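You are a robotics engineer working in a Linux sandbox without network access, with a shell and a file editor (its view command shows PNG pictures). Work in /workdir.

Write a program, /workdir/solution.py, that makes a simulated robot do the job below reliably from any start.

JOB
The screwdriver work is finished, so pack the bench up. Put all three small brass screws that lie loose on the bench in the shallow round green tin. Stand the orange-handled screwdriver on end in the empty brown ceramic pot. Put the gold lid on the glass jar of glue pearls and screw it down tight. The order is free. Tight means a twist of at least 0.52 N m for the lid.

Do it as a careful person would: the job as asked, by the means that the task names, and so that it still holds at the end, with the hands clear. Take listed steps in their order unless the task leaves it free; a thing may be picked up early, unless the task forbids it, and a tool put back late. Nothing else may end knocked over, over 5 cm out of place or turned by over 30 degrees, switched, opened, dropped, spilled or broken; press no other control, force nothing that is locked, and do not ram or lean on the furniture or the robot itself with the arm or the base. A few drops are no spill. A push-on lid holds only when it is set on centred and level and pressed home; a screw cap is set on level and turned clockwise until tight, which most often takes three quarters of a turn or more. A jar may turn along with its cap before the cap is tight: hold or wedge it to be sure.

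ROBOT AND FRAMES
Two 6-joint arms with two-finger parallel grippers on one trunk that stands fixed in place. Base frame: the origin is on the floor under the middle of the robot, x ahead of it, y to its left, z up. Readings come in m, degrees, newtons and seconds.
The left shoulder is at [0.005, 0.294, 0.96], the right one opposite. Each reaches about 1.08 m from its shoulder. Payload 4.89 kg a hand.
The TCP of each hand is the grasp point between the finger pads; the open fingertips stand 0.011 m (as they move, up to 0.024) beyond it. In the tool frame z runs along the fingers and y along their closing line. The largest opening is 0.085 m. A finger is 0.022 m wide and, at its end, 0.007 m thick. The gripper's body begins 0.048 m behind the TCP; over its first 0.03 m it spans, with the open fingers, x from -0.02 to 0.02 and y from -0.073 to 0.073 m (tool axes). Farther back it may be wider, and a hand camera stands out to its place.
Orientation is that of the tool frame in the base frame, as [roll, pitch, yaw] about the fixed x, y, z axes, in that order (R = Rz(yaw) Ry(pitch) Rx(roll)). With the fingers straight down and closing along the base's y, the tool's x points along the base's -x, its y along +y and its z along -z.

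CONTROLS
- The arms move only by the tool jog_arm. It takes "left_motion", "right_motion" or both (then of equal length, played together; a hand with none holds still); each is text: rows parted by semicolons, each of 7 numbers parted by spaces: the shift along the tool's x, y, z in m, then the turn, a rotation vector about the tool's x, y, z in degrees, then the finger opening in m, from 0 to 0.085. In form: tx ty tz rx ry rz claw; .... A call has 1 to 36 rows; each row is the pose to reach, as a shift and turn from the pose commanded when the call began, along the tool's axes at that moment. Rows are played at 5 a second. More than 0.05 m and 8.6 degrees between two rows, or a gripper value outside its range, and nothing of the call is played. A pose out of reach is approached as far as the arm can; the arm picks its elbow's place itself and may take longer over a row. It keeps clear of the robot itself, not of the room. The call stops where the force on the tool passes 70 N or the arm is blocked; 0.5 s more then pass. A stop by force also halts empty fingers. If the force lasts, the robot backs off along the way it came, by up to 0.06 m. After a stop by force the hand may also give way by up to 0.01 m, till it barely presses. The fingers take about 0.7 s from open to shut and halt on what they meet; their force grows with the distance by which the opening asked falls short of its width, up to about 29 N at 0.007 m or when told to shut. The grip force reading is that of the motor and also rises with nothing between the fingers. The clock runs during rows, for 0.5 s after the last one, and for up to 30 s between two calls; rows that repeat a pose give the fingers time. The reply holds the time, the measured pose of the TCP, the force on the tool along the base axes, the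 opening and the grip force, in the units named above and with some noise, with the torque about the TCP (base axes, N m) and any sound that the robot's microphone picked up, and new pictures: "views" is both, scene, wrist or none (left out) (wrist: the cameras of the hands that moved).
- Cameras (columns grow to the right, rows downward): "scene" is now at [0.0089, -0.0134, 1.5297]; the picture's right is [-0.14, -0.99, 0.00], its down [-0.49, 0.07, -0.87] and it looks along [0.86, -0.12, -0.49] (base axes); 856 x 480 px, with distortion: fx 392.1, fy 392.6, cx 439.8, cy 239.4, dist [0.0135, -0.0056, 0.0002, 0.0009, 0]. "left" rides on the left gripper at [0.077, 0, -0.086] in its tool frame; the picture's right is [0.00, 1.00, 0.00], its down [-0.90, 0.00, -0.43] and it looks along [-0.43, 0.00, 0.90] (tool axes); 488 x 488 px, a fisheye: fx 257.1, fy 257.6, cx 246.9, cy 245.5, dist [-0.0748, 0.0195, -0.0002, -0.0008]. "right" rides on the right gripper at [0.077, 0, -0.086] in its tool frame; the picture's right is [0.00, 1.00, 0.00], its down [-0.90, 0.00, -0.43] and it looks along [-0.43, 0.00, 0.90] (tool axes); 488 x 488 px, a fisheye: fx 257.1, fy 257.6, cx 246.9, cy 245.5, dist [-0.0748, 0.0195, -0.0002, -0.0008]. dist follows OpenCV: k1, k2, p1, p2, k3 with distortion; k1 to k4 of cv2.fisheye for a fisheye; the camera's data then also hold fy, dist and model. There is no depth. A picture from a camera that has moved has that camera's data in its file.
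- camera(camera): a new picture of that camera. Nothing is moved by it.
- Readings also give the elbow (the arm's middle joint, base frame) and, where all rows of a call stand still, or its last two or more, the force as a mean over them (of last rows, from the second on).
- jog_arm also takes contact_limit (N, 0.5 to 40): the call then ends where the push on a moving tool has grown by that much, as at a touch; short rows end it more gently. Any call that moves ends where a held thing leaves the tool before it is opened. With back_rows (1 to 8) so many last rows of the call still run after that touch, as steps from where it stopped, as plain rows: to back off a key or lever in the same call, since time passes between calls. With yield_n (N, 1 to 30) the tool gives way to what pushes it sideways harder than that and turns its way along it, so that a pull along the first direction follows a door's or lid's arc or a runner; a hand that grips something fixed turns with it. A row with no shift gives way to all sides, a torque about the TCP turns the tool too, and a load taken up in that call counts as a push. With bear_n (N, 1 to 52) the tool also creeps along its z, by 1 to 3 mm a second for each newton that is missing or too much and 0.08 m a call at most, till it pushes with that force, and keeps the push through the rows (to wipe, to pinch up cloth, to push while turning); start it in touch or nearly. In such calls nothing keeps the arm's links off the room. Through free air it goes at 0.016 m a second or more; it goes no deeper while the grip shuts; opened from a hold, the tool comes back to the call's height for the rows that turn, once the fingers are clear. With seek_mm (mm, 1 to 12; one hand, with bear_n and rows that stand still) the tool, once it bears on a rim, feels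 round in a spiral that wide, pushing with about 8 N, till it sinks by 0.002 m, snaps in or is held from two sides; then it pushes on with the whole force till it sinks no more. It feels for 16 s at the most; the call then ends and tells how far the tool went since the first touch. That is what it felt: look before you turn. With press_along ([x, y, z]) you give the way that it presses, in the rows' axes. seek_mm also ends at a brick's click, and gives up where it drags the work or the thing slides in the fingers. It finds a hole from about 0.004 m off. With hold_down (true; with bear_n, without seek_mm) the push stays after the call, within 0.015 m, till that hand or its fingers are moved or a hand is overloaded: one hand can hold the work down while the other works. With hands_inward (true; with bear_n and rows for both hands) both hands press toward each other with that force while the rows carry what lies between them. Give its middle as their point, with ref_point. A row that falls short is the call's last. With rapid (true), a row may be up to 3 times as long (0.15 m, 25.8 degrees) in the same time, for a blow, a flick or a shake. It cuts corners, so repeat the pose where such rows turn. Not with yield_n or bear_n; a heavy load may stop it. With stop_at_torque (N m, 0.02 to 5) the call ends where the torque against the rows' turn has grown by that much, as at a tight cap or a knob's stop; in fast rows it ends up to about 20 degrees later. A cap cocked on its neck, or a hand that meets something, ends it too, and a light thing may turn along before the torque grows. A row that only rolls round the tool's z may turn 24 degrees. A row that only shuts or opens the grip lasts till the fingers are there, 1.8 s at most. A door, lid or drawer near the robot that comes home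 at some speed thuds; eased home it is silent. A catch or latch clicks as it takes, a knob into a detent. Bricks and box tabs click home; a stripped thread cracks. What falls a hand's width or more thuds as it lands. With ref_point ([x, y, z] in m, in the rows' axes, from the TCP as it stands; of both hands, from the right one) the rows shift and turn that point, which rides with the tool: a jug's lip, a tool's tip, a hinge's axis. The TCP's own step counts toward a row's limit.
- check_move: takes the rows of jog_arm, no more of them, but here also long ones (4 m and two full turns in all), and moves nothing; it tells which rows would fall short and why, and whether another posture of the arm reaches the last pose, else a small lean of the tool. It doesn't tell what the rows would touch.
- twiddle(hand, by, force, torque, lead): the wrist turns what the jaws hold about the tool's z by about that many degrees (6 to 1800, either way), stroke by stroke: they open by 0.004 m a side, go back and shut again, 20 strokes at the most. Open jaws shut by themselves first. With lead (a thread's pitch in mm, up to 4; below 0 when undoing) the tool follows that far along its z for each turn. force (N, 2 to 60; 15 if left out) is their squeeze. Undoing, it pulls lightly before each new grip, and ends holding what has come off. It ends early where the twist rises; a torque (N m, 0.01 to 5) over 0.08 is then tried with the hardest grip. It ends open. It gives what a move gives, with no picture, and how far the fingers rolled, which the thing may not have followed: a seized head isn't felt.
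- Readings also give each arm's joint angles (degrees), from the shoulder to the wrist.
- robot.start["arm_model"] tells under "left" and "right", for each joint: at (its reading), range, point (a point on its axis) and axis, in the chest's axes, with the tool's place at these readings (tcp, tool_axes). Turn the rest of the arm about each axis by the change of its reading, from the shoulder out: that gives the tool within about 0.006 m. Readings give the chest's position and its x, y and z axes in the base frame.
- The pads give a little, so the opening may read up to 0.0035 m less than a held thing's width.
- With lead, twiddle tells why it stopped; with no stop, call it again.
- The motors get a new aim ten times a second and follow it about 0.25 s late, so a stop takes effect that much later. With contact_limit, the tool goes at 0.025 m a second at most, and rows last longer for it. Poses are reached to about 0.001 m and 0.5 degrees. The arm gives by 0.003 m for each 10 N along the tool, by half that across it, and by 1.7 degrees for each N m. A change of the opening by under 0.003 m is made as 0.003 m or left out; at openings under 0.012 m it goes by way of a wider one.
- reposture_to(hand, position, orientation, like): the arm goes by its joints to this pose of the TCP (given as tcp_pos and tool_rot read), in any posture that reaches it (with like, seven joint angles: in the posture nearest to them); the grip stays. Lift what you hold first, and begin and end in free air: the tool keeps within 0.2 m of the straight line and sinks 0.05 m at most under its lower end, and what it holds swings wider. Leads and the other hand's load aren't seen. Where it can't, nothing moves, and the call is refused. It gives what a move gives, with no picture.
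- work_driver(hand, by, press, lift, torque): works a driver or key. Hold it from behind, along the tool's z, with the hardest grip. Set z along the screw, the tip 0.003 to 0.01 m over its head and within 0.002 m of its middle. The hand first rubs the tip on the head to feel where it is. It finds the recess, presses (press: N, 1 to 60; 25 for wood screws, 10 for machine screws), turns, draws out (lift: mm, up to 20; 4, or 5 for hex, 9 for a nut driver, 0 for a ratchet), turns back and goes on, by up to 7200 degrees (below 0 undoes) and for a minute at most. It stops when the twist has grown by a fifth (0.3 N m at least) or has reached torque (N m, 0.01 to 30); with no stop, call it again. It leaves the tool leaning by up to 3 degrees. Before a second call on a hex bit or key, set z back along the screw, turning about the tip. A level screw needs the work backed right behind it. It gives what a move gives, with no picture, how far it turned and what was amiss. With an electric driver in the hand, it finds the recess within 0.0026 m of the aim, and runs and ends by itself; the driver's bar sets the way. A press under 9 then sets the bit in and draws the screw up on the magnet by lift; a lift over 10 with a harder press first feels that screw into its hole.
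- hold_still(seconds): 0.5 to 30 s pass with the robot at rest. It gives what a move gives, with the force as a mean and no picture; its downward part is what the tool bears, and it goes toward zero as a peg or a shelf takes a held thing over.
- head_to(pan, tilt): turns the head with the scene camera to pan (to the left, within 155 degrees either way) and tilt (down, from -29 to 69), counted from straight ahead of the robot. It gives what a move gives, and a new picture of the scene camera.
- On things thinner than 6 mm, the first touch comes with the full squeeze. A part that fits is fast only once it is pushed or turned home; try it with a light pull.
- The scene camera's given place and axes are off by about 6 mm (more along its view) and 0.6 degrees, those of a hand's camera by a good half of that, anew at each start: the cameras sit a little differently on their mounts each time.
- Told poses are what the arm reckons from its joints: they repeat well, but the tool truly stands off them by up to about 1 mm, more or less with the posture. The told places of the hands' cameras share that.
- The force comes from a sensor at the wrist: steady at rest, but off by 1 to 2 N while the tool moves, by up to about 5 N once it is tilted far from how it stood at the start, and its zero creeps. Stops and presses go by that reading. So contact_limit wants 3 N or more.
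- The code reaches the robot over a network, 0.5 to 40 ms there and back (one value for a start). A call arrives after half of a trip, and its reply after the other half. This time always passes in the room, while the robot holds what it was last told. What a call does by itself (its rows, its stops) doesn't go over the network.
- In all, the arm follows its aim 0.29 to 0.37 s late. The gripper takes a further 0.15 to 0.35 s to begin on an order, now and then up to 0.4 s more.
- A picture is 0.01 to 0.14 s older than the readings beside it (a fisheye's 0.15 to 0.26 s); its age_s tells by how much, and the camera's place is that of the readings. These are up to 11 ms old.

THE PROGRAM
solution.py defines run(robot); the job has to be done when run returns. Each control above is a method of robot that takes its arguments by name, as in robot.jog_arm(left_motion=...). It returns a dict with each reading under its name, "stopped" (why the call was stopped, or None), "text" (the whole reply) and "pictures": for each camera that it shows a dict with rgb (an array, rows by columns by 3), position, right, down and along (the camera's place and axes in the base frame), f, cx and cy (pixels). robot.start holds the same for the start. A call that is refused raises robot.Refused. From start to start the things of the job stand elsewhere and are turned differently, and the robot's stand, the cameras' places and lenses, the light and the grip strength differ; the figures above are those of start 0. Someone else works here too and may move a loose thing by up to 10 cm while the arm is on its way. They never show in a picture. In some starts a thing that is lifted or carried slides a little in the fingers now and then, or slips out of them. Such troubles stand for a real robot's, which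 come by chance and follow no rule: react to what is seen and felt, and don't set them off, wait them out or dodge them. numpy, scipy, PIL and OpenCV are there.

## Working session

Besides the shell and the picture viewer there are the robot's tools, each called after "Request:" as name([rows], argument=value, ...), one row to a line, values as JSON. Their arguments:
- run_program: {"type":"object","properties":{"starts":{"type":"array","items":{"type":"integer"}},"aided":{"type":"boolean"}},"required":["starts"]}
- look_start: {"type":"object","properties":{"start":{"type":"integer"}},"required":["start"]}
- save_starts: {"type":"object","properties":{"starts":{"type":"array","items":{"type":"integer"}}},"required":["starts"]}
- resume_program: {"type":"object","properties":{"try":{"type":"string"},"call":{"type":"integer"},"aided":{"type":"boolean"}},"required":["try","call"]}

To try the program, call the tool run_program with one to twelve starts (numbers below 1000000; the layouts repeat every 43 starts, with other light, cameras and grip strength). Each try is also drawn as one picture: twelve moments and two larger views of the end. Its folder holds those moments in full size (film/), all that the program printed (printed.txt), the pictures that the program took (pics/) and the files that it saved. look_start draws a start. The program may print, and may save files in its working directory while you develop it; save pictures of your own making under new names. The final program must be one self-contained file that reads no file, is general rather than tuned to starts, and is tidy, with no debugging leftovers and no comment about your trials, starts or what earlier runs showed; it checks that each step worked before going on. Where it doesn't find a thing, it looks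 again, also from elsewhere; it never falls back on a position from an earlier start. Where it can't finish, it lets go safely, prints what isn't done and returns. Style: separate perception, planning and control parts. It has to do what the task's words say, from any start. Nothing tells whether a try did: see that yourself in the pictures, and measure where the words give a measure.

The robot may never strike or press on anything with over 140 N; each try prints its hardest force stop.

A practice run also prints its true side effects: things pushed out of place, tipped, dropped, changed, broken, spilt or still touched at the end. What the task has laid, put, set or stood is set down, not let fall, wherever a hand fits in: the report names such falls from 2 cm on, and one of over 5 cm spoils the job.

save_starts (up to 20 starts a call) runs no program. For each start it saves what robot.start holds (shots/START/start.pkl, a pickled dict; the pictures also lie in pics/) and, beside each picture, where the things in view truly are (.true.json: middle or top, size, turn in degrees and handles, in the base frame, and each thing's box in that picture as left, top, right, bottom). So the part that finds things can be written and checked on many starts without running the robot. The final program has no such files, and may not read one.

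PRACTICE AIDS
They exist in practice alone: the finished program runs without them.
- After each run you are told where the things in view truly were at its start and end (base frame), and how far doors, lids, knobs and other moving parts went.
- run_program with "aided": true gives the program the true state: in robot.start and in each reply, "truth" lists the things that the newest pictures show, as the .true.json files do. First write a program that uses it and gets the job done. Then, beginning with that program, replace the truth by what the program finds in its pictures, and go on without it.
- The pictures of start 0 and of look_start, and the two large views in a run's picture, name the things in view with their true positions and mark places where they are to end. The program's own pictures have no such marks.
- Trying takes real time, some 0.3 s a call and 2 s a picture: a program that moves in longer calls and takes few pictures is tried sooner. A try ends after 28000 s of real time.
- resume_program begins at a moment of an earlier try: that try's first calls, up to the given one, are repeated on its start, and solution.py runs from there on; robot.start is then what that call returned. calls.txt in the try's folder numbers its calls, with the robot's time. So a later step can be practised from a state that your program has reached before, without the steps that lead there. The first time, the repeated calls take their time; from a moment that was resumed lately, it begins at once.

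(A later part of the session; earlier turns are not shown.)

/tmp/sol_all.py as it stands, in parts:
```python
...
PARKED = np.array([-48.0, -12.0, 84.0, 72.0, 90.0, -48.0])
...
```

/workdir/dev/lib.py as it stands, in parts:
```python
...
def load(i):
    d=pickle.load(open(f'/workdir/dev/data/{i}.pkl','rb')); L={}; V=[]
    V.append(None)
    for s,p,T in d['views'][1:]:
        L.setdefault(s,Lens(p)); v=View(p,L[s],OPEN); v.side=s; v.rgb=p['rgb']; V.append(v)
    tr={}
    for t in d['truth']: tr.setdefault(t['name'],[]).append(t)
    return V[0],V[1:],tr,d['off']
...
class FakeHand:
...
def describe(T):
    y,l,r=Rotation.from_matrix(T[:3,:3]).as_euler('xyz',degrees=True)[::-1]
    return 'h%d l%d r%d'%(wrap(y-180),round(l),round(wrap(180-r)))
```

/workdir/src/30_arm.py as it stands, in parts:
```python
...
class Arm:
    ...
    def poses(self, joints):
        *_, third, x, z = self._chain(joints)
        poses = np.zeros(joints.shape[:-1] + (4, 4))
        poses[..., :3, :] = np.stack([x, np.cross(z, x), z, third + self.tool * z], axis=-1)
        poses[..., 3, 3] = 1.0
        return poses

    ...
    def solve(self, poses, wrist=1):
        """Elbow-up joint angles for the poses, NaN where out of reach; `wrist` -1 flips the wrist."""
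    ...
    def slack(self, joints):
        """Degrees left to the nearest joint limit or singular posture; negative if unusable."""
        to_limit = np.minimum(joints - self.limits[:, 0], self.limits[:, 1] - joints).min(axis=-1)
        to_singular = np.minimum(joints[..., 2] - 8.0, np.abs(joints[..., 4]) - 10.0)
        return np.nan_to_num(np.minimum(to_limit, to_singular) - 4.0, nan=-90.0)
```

```bash
cd /workdir && for r in 005 006 007 008; do echo == $r; cat runs/${r}_start0/printed.txt | cut -c1-260 | head -70; done
```

```text
== 005
STOP jog_arm stopped in row 14 (left hand): the force on the tool changed by as much as was asked; the commanded pose now lies on the row's line, as far along as the tool got
0.085 0.0851 [0.6603, 0.4204, 0.9457] [0.0, 0.5, 0.9] 38.0
STOP jog_arm stopped in row 11 (left hand): the force on the tool changed by as much as was asked; the commanded pose now lies on the row's line, as far along as the tool got
0.07 0.0703 [0.6601, 0.4203, 0.9506] [0.2, 0.4, 0.7] 42.5
STOP jog_arm stopped in row 10 (left hand): the force on the tool changed by as much as was asked; the commanded pose now lies on the row's line, as far along as the tool got
0.058 0.0584 [0.66, 0.4198, 0.9543] [-0.6, 0.3, 0.9] 46.7
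STOP jog_arm stopped in row 8 (left hand): the force on the tool changed by as much as was asked; the commanded pose now lies on the row's line, as far along as the tool got
0.045 0.0455 [0.6596, 0.4197, 0.9564] [0.1, 0.1, 1.1] 50.6
STOP jog_arm stopped in row 8 (left hand): the force on the tool changed by as much as was asked; the commanded pose now lies on the row's line, as far along as the tool got
0.03 0.0304 [0.6598, 0.4207, 0.9584] [0.3, -0.1, 0.7] 54.4
STOP jog_arm stopped in row 7 (left hand): the force on the tool changed by as much as was asked; the commanded pose now lies on the row's line, as far along as the tool got
0.02 0.0203 [0.6601, 0.4195, 0.9591] [0.5, 0.4, 0.8] 58.1
STOP jog_arm stopped in row 7 (left hand): the force on the tool changed by as much as was asked; the commanded pose now lies on the row's line, as far along as the tool got
0.012 0.0115 [0.6601, 0.4196, 0.9591] [0.3, 0.2, 0.9] 61.8
time: 61.8
left_tcp_pos: [0.6601, 0.4196, 0.9591]
left_tool_rot: [179.5, -0.1, 180.0]
left_contact_force: [0.3, 0.2, 0.9]
left_torque: [-0.03, 0.07, 0.02]
left_width: 0.0115
left_grip_force: 0.0
left_joint angles: [-12.7, 17.7, 0.0, 97.0, 114.7, 90.5, -12.7]
left_elbow: [0.1882, 0.442, 1.3651]
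right_tcp_pos: [0.4205, -0.6201, 1.25]
right_tool_rot: [-180.0, 0.0, -179.9]
right_contact_force: [0.1, -0.5, -0.1]
right_torque: [0.07, 0.03, -0.02]
right_width: 0.0851
right_grip_force: 0.0
right_joint angles: [-48.0, -11.5, 0.0, 84.4, 72.9, 90.0, -48.1]
right_elbow: [0.0079, -0.3519, 1.3761]
left joints allow a turn about the tool's z of: [160.0, -180.0]
chest position: [0.0, -0.0, 0.9601]
chest axes: [[1.0, 0.0, 0.0], [0.0, 1.0, 0.0], [0.0, 0.0, 1.0]]
head pan, tilt: [-8.1, 29.4]
stopped in row 7 (left hand): the force on the tool changed by as much as was asked; the commanded pose now lies on the row's line, as far along as the tool got
== 006
grip jar t 10.0 [0.7838, 0.1879, 1.0197] [180.0, 0.1, 90.0] F [0.7, 0.0, -0.1] T [0.02, 0.12, 0.01] w 0.0672 28.8 | 
lift t 11.2 [0.7837, 0.1881, 1.0296] [180.0, 0.1, 90.0] F [0.1, 0.7, -3.2] T [-0.08, 0.01, -0.02] w 0.0672 28.8 | 
hold t 12.7 [0.7837, 0.1881, 1.0297] [180.0, 0.1, 90.0] F [0.0, 0.9, -3.1] T [-0.13, 0.01, 0.0] w 0.0672 28.5 | 
carry t 15.0 [0.6801, 0.2, 1.0298] [180.0, 0.1, 90.0] F [0.2, 0.5, -2.4] T [-0.04, 0.04, 0.0] w 0.0672 28.6 | 
STOP jog_arm stopped in row 9 (left hand): the force on the tool changed by as much as was asked; the commanded pose now lies on the row's line, as far along as the tool got
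down t 17.3 [0.6801, 0.2001, 1.0194] [180.0, 0.1, 90.0] F [-0.2, 0.8, 0.0] T [-0.08, 0.03, 0.01] w 0.0672 28.7 | stopped in row 9 (left hand): the force on the tool changed by as much as was asked; the commanded pose now lies on the row's line, as far along as
open t 19.9 [0.6801, 0.2, 1.0194] [180.0, 0.1, 90.0] F [0.1, 0.4, -0.5] T [-0.06, 0.03, 0.02] w 0.0851 0.0 | 
[ 30.49825232  20.56044623  78.88013877  -0.88153418 -75.72328102
  -2.57166138] [ 32.7907427   40.7241379   72.69527992  13.19283127 -77.97902162
  -2.15178696]
repost t 30.3 [0.6071, 0.127, 1.1533] [179.4, -80.2, 45.7] F [-5.5, 1.9, 2.2] T [-0.23, 0.05, -0.71] w 0.0851 0.0 | 
[30.5, 20.5, 0.0, 79.0, -0.6, -75.7, -2.6]
in t 35.0 [0.6767, 0.1964, 0.9856] [179.6, -80.0, 45.5] F [-5.8, 2.6, 2.8] T [-0.31, 0.12, -0.81] w 0.0851 0.0 | 
grip t 37.4 [0.6765, 0.1965, 0.9857] [179.2, -80.0, 45.6] F [-6.0, 2.1, 1.8] T [-0.21, -0.01, -0.77] w 0.0668 28.9 | 
grip lid t 43.8 [0.7195, 0.3003, 0.957] [-179.7, 0.0, -139.9] F [-0.1, 0.2, 0.1] T [-0.02, -0.01, 0.01] w 0.0567 28.9 | 
lift t 45.5 [0.7202, 0.2996, 1.0854] [-179.8, 0.0, -139.9] F [0.4, 0.2, -0.6] T [-0.02, 0.05, -0.01] w 0.0567 28.9 | 
over t 47.2 [0.6806, 0.1999, 1.074] [179.9, 0.2, -135.2] F [0.2, 0.9, 0.2] T [-0.11, 0.05, 0.0] w 0.0567 28.5 | 
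STOP jog_arm stopped in row 12 (left hand): the force on the tool changed by as much as was asked; the commanded pose now lies on the row's line, as far along as the tool got
down t 50.3 [0.6801, 0.1998, 1.0565] [180.0, 0.2, -135.2] F [0.4, 0.0, 0.9] T [-0.04, 0.04, 0.0] w 0.0567 28.8 | stopped in row 12 (left hand): the force on the tool changed by as much as was asked; the commanded pose now lies on the row's line, as far along a
== 007
dict_keys(['stopped', 'text', 'time', 'left_tcp_pos', 'left_tool_rot', 'left_contact_force', 'left_torque', 'left_width', 'left_grip_force', 'left_joint angles', 'left_elbow', 'right_tcp_pos', 'right_tool_rot', 'right_contact_force', 'right_torque', 'right_wid
turn t 53.9 [0.6801, 0.1996, 1.0553] [180.0, 0.1, 135.1] F [0.4, 0.6, 4.9] T [-0.07, 0.06, 0.06] w 0.0567 28.7 | 
     t 53.9 [0.6763, 0.1968, 0.9858] [179.7, -79.9, 45.0] F [-5.2, 2.4, 2.1] T [-0.24, 0.1, -0.83] w 0.0668 28.0 | 
    [('jar of glue pearls', [0.68, 0.2, 0.989], -173.0, 0), ('lid', [0.68, 0.2, 1.041], -175.0, 0)]
grip t 62.1 [0.6802, 0.1999, 1.0531] [180.0, 0.1, -135.4] F [0.3, -0.2, -0.1] T [0.03, 0.03, -0.01] w 0.0577 28.5 | 
turn t 65.6 [0.6803, 0.2001, 1.0521] [179.8, 0.1, 134.5] F [0.7, -0.5, 3.9] T [-0.44, 0.34, 0.04] w 0.0577 28.4 | 
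     t 65.6 [0.6764, 0.1972, 0.9858] [179.8, -80.0, 45.0] F [-6.1, 2.0, 1.9] T [0.01, -0.04, -0.78] w 0.0668 28.4 | 
    [('jar of glue pearls', [0.68, 0.2, 0.989], -173.0, 0), ('lid', [0.68, 0.2, 1.04], 95.0, 0)]
grip t 74.1 [0.6804, 0.1998, 1.0501] [179.7, 0.1, -135.3] F [0.2, 0.4, -0.3] T [-0.07, 0.02, -0.01] w 0.0567 28.1 | 
STOP jog_arm stopped in row 13 (left hand): the torque grew by the amount asked; the commanded pose is now the measured one
turn t 77.1 [0.6804, 0.1997, 1.0491] [179.8, -0.1, 143.0] F [-0.7, 1.7, 0.5] T [-0.08, 0.07, -0.77] w 0.0567 28.6 | stopped in row 13 (left hand): the torque grew by the amount asked; the commanded pose is now the measured one
     t 77.1 [0.6763, 0.197, 0.9859] [-179.3, -80.0, 44.5] F [-5.1, 1.5, 2.0] T [-0.1, 0.04, 0.05] w 0.0665 27.2 | stopped in row 13 (left hand): the torque grew by the amount asked; the commanded pose is now the measured one
    [('jar of glue pearls', [0.68, 0.2, 0.989], -175.0, 0), ('lid', [0.68, 0.2, 1.039], 14.0, 0)]
== 008
start [179.7, -0.1, 144.6] [0.6804, 0.2001, 1.049] Tz -0.69 -0.1 [-179.5, -80.1, 44.3] 28.6 []
open [179.7, -0.1, 145.6] [0.6804, 0.2001, 1.049] Tz -0.01 -0.8 [179.7, -80.0, 43.8] 0.1 []
    [('jar of glue pearls', [0.681, 0.2, 0.989], -177.0, 0), ('lid', [0.681, 0.2, 1.039], 14.0, 0)]
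grip [-179.9, 0.1, -134.8] [0.6803, 0.1998, 1.0492] Tz -0.01 -0.72 [180.0, -80.0, 43.6] 28.9 []
undo [-179.9, 0.1, -134.3] [0.6803, 0.1998, 1.0491] Tz -0.21 -0.52 [179.9, -80.0, 44.1] 28.0 []
undo [-179.9, 0.1, -133.7] [0.6803, 0.1998, 1.0491] Tz -0.56 -0.21 [180.0, -80.0, 44.5] 28.7 []
undo [-179.9, 0.1, -133.2] [0.6802, 0.1998, 1.0491] Tz -0.68 -0.08 [180.0, -80.0, 44.7] 27.9 []
undo [-179.9, 0.1, -132.0] [0.6802, 0.1998, 1.0492] Tz -0.63 -0.12 [180.0, -80.1, 44.6] 28.2 []
undo [-179.9, 0.1, -131.0] [0.6802, 0.1998, 1.0492] Tz -0.59 -0.17 [180.0, -80.0, 44.6] 28.0 []
undo [-179.9, 0.1, -129.9] [0.6802, 0.1998, 1.0492] Tz -0.53 -0.19 [-180.0, -80.0, 44.5] 28.0 []
undo [-179.9, 0.1, -128.7] [0.6802, 0.1998, 1.0492] Tz -0.48 -0.27 [-180.0, -80.0, 44.4] 27.9 []
undo [-179.9, 0.1, -127.5] [0.6802, 0.1998, 1.0492] Tz -0.42 -0.29 [-180.0, -80.0, 44.3] 28.8 []
undo [-179.9, 0.1, -126.6] [0.6802, 0.1998, 1.0492] Tz -0.39 -0.33 [180.0, -80.0, 44.2] 28.5 []
open [-179.9, 0.1, -125.6] [0.6802, 0.1998, 1.0492] Tz -0.01 -0.84 [179.8, -80.0, 43.7] 0.1 []
    [('jar of glue pearls', [0.681, 0.2, 0.989], -177.0, 0), ('lid', [0.681, 0.2, 1.039], 21.0, 0)]
grip [179.8, 0.0, -135.1] [0.6803, 0.1997, 1.0491] Tz -0.01 -0.83 [180.0, -80.0, 43.5] 28.7 []
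do [179.9, 0.0, -135.9] [0.6803, 0.1997, 1.0491] Tz 0.38 -1.18 [-179.9, -80.0, 42.9] 28.8 []
do [179.9, 0.0, -137.4] [0.6803, 0.1997, 1.0491] Tz 0.42 -1.14 [-180.0, -80.0, 42.8] 28.3 []
do [179.9, 0.0, -139.0] [0.6803, 0.1997, 1.0491] Tz 0.49 -1.23 [-179.9, -80.0, 42.7] 28.6 []
do [179.9, 0.0, -140.4] [0.6803, 0.1997, 1.0491] Tz 0.54 -1.31 [-179.9, -80.0, 42.6] 28.9 []
do [179.9, 0.0, -141.6] [0.6803, 0.1997, 1.0491] Tz 0.57 -1.36 [180.0, -80.0, 42.5] 28.9 []
do [179.9, 0.0, -143.1] [0.6803, 0.1996, 1.0491] Tz 0.61 -1.37 [-179.9, -80.0, 42.4] 28.1 []
do [179.9, -0.1, -144.6] [0.6802, 0.1996, 1.0491] Tz 0.59 -1.38 [-179.7, -80.0, 42.3] 28.4 []
do [179.9, -0.1, -146.2] [0.6806, 0.1996, 1.0491] Tz 0.56 -1.33 [-180.0, -80.1, 42.6] 28.8 []
do [179.9, -0.1, -147.5] [0.6805, 0.1996, 1.0491] Tz 0.65 -1.39 [-179.8, -80.1, 42.3] 28.9 []
do [179.9, -0.2, -149.1] [0.6804, 0.1997, 1.0491] Tz 0.69 -1.48 [-179.8, -80.1, 42.2] 28.4 []
do [179.9, -0.2, -150.5] [0.6803, 0.1997, 1.0491] Tz 0.74 -1.46 [-179.8, -80.0, 42.2] 28.6 []
do [179.9, -0.2, -151.8] [0.6802, 0.1996, 1.0491] Tz 0.8 -1.57 [-179.9, -80.0, 42.1] 28.0 []
do [180.0, -0.2, -153.4] [0.6802, 0.1996, 1.0491] Tz 0.85 -1.65 [180.0, -80.0, 42.1] 28.4 []
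do [179.9, -0.3, -154.8] [0.6808, 0.1992, 1.049] Tz 0.9 -1.67 [-179.4, -79.9, 41.4] 28.6 []
do [179.9, -0.3, -156.2] [0.6807, 0.1993, 1.049] Tz 0.95 -1.71 [-179.6, -80.0, 41.5] 29.0 []
do [179.9, -0.3, -157.6] [0.6805, 0.1993, 1.049] Tz 0.89 -1.69 [-179.7, -80.0, 41.8] 28.7 []
do [179.9, -0.3, -159.0] [0.6804, 0.1993, 1.0489] Tz 0.96 -1.73 [-179.8, -80.0, 41.7] 27.9 []
do [179.9, -0.4, -160.3] [0.6807, 0.1992, 1.049] Tz 0.96 -1.72 [-179.2, -79.9, 41.1] 28.4 []
do [180.0, -0.3, -162.3] [0.6803, 0.1993, 1.0489] Tz 0.96 -1.71 [179.9, -80.0, 42.0] 29.3 []
do [-180.0, -0.4, -163.3] [0.6807, 0.1992, 1.049] Tz 1.13 -1.89 [-179.5, -79.9, 41.1] 28.8 []
do [-179.9, -0.4, -164.8] [0.6807, 0.1995, 1.0489] Tz 1.22 -2.0 [179.8, -80.0, 41.6] 28.9 []
do [-179.9, -0.3, -166.1] [0.6808, 0.1994, 1.0488] Tz 1.24 -1.97 [179.6, -80.0, 41.9] 29.2 []
open [-179.9, -0.3, -168.1] [0.6808, 0.1994, 1.0489] Tz -0.01 -0.73 [-179.9, -80.0, 43.5] 0.1 []
    [('jar of glue pearls', [0.68, 0.199, 0.989], 178.0, 0), ('lid', [0.68, 0.199, 1.039], -5.0, 0)]
time: 161.3
left_tcp_pos: [0.6808, 0.1994, 1.0488]
left_tool_rot: [-179.9, -0.3, -166.1]
left_contact_force: [0.8, -0.8, -0.3]
left_torque: [-0.02, 0.06, 1.24]
left_width: 0.057
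left_grip_force: 29.0
left_joint angles: [7.7, 21.9, 0.0, 77.3, 98.9, 89.8, 21.6]
left_elbow: [0.216, 0.392, 1.3538]
right_tcp_pos: [0.6767, 0.197, 0.9857]
right_tool_rot: [179.6, -80.0, 41.9]
right_contact_force: [-4.5, 4.3, 2.0]
right_torque: [-0.18, -0.04, -1.96]
right_width: 0.0651
right_grip_force: 24.4
right_joint angles: [34.2, 40.8, 0.0, 72.5, 13.3, -82.9, -1.3]
right_elbow: [0.286, -0.2581, 1.282]
left joints allow a turn about the tool's z of: [190.0, -150.0]
chest position: [0.0, -0.0, 0.9601]
chest axes: [[1.0, 0.0, 0.0], [0.0, 1.0, 0.0], [0.0, 0.0, 1.0]]
head pan, tilt: [-8.1, 29.4]
```

```bash
cd /workdir && cat runs/007_start0/calls.txt | tail -30 | cut -c1-200; ls runs/007_start0 runs/009_start0; python3 - <<'E'
exec(open('/workdir/dev/lib.py').read())
h=FakeHand('right'); print(h.arm.limits, h.arm.upper,h.arm.fore,h.arm.wrist,h.arm.tool,h.arm.wrist_offset)
for q in (PARKED,[-30,-15,95,-20,-80,0],[-20,-20,100,-20,-80,0],[-20,-15,100,-15,-90,0]):
    q=np.array(q,float); T=h.arm.poses(q); print(q,T[:3,3].round(3),describe(T),h.arm.slack(q),h.arm.solve(T,np.sign(q[4])).round(1))
    h2=FakeHand('left'); T=h2.arm.poses(q); print('   left',T[:3,3].round(3),describe(T),h2.arm.slack(q))
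import glob
for f in sorted(glob.glob('/workdir/shots/*/start.pkl'))[:30]:
    s=pickle.load(open(f,'rb')); print(f.split('/')[-2],s['left_tcp_pos'],s['right_tcp_pos'],s['left_tool_rot'],s['right_tool_rot'],s['chest position'])
E
```

```text
5 11.2 s jog_arm
6 12.7 s hold_still
7 15.0 s jog_arm
8 17.3 s jog_arm
9 19.9 s jog_arm
10 21.6 s jog_arm
11 26.2 s jog_arm
12 30.3 s reposture_to
13 32.2 s jog_arm
14 35.0 s jog_arm
15 37.4 s jog_arm
16 39.1 s jog_arm
17 41.2 s jog_arm
18 43.8 s jog_arm
19 45.5 s jog_arm
20 47.2 s jog_arm
21 47.3 s camera
22 50.3 s jog_arm
23 53.9 s jog_arm
24 53.9 s camera
25 56.3 s jog_arm
26 59.8 s jog_arm
27 62.1 s jog_arm
28 65.6 s jog_arm
29 65.7 s camera
30 68.2 s jog_arm
31 71.7 s jog_arm
32 74.1 s jog_arm
33 77.1 s jog_arm
34 77.2 s camera
runs/007_start0:
calls.txt
film
film.png
log.pkl
pics
printed.txt
solution.py

runs/009_start0:
calls.txt
film
film.png
log.pkl
pics
printed.txt
solution.py
[[-170.  170.]
 [ -95.  112.]
 [   2.  164.]
 [ -66.  273.]
 [-170.  170.]
 [-175.  175.]] 0.4249713610226023 0.3919563823640923 0.10007713999999998 0.24205585999999998 0.13397638999999997
[-48. -12.  84.  72.  90. -48.] [ 0.417 -0.616  1.255] h0 l0 r0 72.0 [-48. -12.  84.  72.  90. -48.]
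   left [0.417 0.616 1.255] h0 l0 r0 72.0
[-30. -15.  95. -20. -80.   0.] [ 0.575 -0.514  1.299] h150 l-80 r-10 42.0 [-30. -15.  95. -20. -80.   0.]
   left [0.575 0.514 1.299] h-150 l-80 r10 42.0
[-20. -20. 100. -20. -80.   0.] [ 0.551 -0.411  1.288] h160 l-80 r-10 42.0 [-20. -20. 100. -20. -80.   0.]
   left [0.551 0.411 1.288] h-160 l-80 r10 42.0
[-20. -15. 100. -15. -90.   0.] [ 0.577 -0.466  1.264] h160 l-80 r0 47.0 [-20. -15. 100. -15. -90.   0.]
   left [0.577 0.466 1.264] h-160 l-80 r0 47.0
0 [0.3611, 0.1422, 1.2826] [0.3776, -0.6165, 1.2316] [180.0, 0.0, -180.0] [-180.0, 0.0, -179.9] [0.0, -0.0, 0.9601]
1 [0.3747, 0.1013, 1.279] [0.4269, -0.2066, 1.2522] [-180.0, 0.0, 180.0] [-180.0, 0.0, -180.0] [0.0001, -0.0001, 0.9602]
10 [0.4554, 0.132, 1.2112] [0.4401, -0.1761, 1.2555] [180.0, 0.1, 179.9] [-180.0, -0.1, 180.0] [0.0002, 0.0001, 0.96]
11 [0.3442, 0.1792, 1.3148] [0.3511, -0.1654, 1.3015] [-180.0, 0.0, 180.0] [179.9, 0.0, -180.0] [0.0003, -0.0002, 0.9599]
12 [0.3643, 0.1349, 1.3109] [0.374, -0.1032, 1.2575] [179.9, 0.0, 180.0] [-180.0, 0.0, -180.0] [0.0, 0.0002, 0.9601]
13 [0.364, 0.1343, 1.2711] [0.3609, -0.1425, 1.2753] [180.0, 0.0, 180.0] [179.8, 0.0, -180.0] [0.0001, -0.0, 0.96]
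14 [0.3813, 0.0741, 1.2105] [0.3208, -0.218, 1.3345] [-180.0, 0.0, -179.9] [180.0, 0.0, -180.0] [-0.0, -0.0001, 0.9599]
15 [0.3632, 0.1364, 1.2932] [0.406, -0.2439, 1.2738] [-179.9, 0.0, 179.9] [180.0, 0.1, 180.0] [-0.0001, 0.0001, 0.9597]
16 [0.4279, 0.2054, 1.2582] [0.3729, -0.1098, 1.2969] [180.0, -0.1, -180.0] [-180.0, 0.1, -180.0] [-0.0001, -0.0, 0.9599]
17 [0.3427, 0.1816, 1.312] [0.436, -0.1859, 1.251] [-179.9, 0.0, 180.0] [180.0, -0.1, 180.0] [0.0, -0.0002, 0.9601]
18 [0.3848, 0.0559, 1.211] [0.4037, -0.2487, 1.2922] [-179.9, 0.1, -179.7] [180.0, 0.0, -180.0] [-0.0001, 0.0001, 0.9598]
19 [0.3532, 0.1607, 1.2902] [0.4373, -0.1831, 1.2626] [-180.0, 0.0, 180.0] [179.9, 0.0, -179.9] [0.0001, -0.0, 0.96]
2 [0.3716, 0.1112, 1.3011] [0.4949, -0.2628, 1.2357] [-180.0, 0.0, 179.9] [-180.0, 0.0, 179.9] [0.0001, -0.0, 0.9601]
20 [0.3616, 0.1427, 1.2948] [0.3638, -0.135, 1.3165] [-180.0, 0.1, 179.9] [-179.9, -0.2, 180.0] [0.0001, 0.0001, 0.9599]
21 [0.4543, 0.1363, 1.239] [0.4047, -0.2456, 1.2863] [-180.0, 0.0, 180.0] [-180.0, -0.2, -180.0] [-0.0001, 0.0002, 0.9599]
22 [0.3409, 0.1859, 1.3048] [0.3737, -0.1059, 1.2602] [180.0, 0.0, 180.0] [-180.0, 0.0, -180.0] [-0.0001, 0.0002, 0.9599]
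23 [0.458, 0.1208, 1.211] [0.4281, -0.2034, 1.2625] [-180.0, 0.0, 180.0] [180.0, 0.0, -180.0] [0.0001, 0.0, 0.96]
24 [0.4328, 0.1944, 1.2563] [0.4928, -0.2675, 1.2425] [-180.0, 0.1, -180.0] [180.0, 0.0, 180.0] [-0.0, 0.0, 0.9599]
25 [0.4355, 0.1885, 1.2522] [0.4588, -0.1214, 1.2118] [-180.0, 0.0, 180.0] [-180.0, 0.1, -180.0] [0.0001, -0.0001, 0.9601]
26 [0.4248, 0.2104, 1.2695] [0.4463, -0.1611, 1.2374] [180.0, 0.0, -180.0] [-180.0, 0.0, 179.9] [-0.0, -0.0001, 0.9601]
27 [0.5188, 0.2116, 1.2112] [0.3609, -0.1422, 1.3132] [-180.0, 0.0, 180.0] [179.8, 0.0, 180.0] [-0.0001, -0.0002, 0.96]
28 [0.3436, 0.179, 1.3407] [0.3666, -0.127, 1.3077] [180.0, 0.0, -180.0] [180.0, 0.0, -180.0] [0.0001, -0.0, 0.96]
29 [0.3495, 0.1683, 1.3184] [0.5097, -0.2331, 1.2109] [-180.0, 0.0, 179.9] [179.9, 0.0, 180.0] [-0.0002, -0.0001, 0.96]
3 [0.3462, 0.1765, 1.3026] [0.3603, -0.1453, 1.2968] [-180.0, 0.1, -180.0] [179.9, -0.2, -180.0] [0.0001, 0.0, 0.9602]
4 [0.3769, 0.0928, 1.2864] [0.3453, -0.1754, 1.336] [180.0, 0.0, -180.0] [179.9, 0.0, -179.9] [-0.0001, 0.0001, 0.96]
5 [0.3766, 0.0928, 1.2677] [0.3874, -0.2741, 1.3072] [-180.0, 0.0, -180.0] [-179.9, 0.0, -180.0] [0.0001, 0.0002, 0.9599]
6 [0.4466, 0.1591, 1.2111] [0.3421, -0.1829, 1.2946] [-180.0, 0.0, 180.0] [179.9, 0.0, 180.0] [-0.0, 0.0001, 0.96]
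7 [0.3812, 0.0746, 1.2112] [0.3828, -0.2789, 1.2917] [-179.9, 0.1, 180.0] [-179.9, 0.2, 179.9] [-0.0, 0.0, 0.9602]
8 [0.4516, 0.1443, 1.2401] [0.4833, -0.2836, 1.2448] [179.9, 0.0, 180.0] [-180.0, -0.1, -180.0] [-0.0001, 0.0001, 0.9601]
9 [0.3572, 0.1507, 1.2938] [0.4201, -0.2205, 1.2634] [-179.9, 0.1, 180.0] [-180.0, 0.1, 180.0] [0.0001, 0.0001, 0.96]
```

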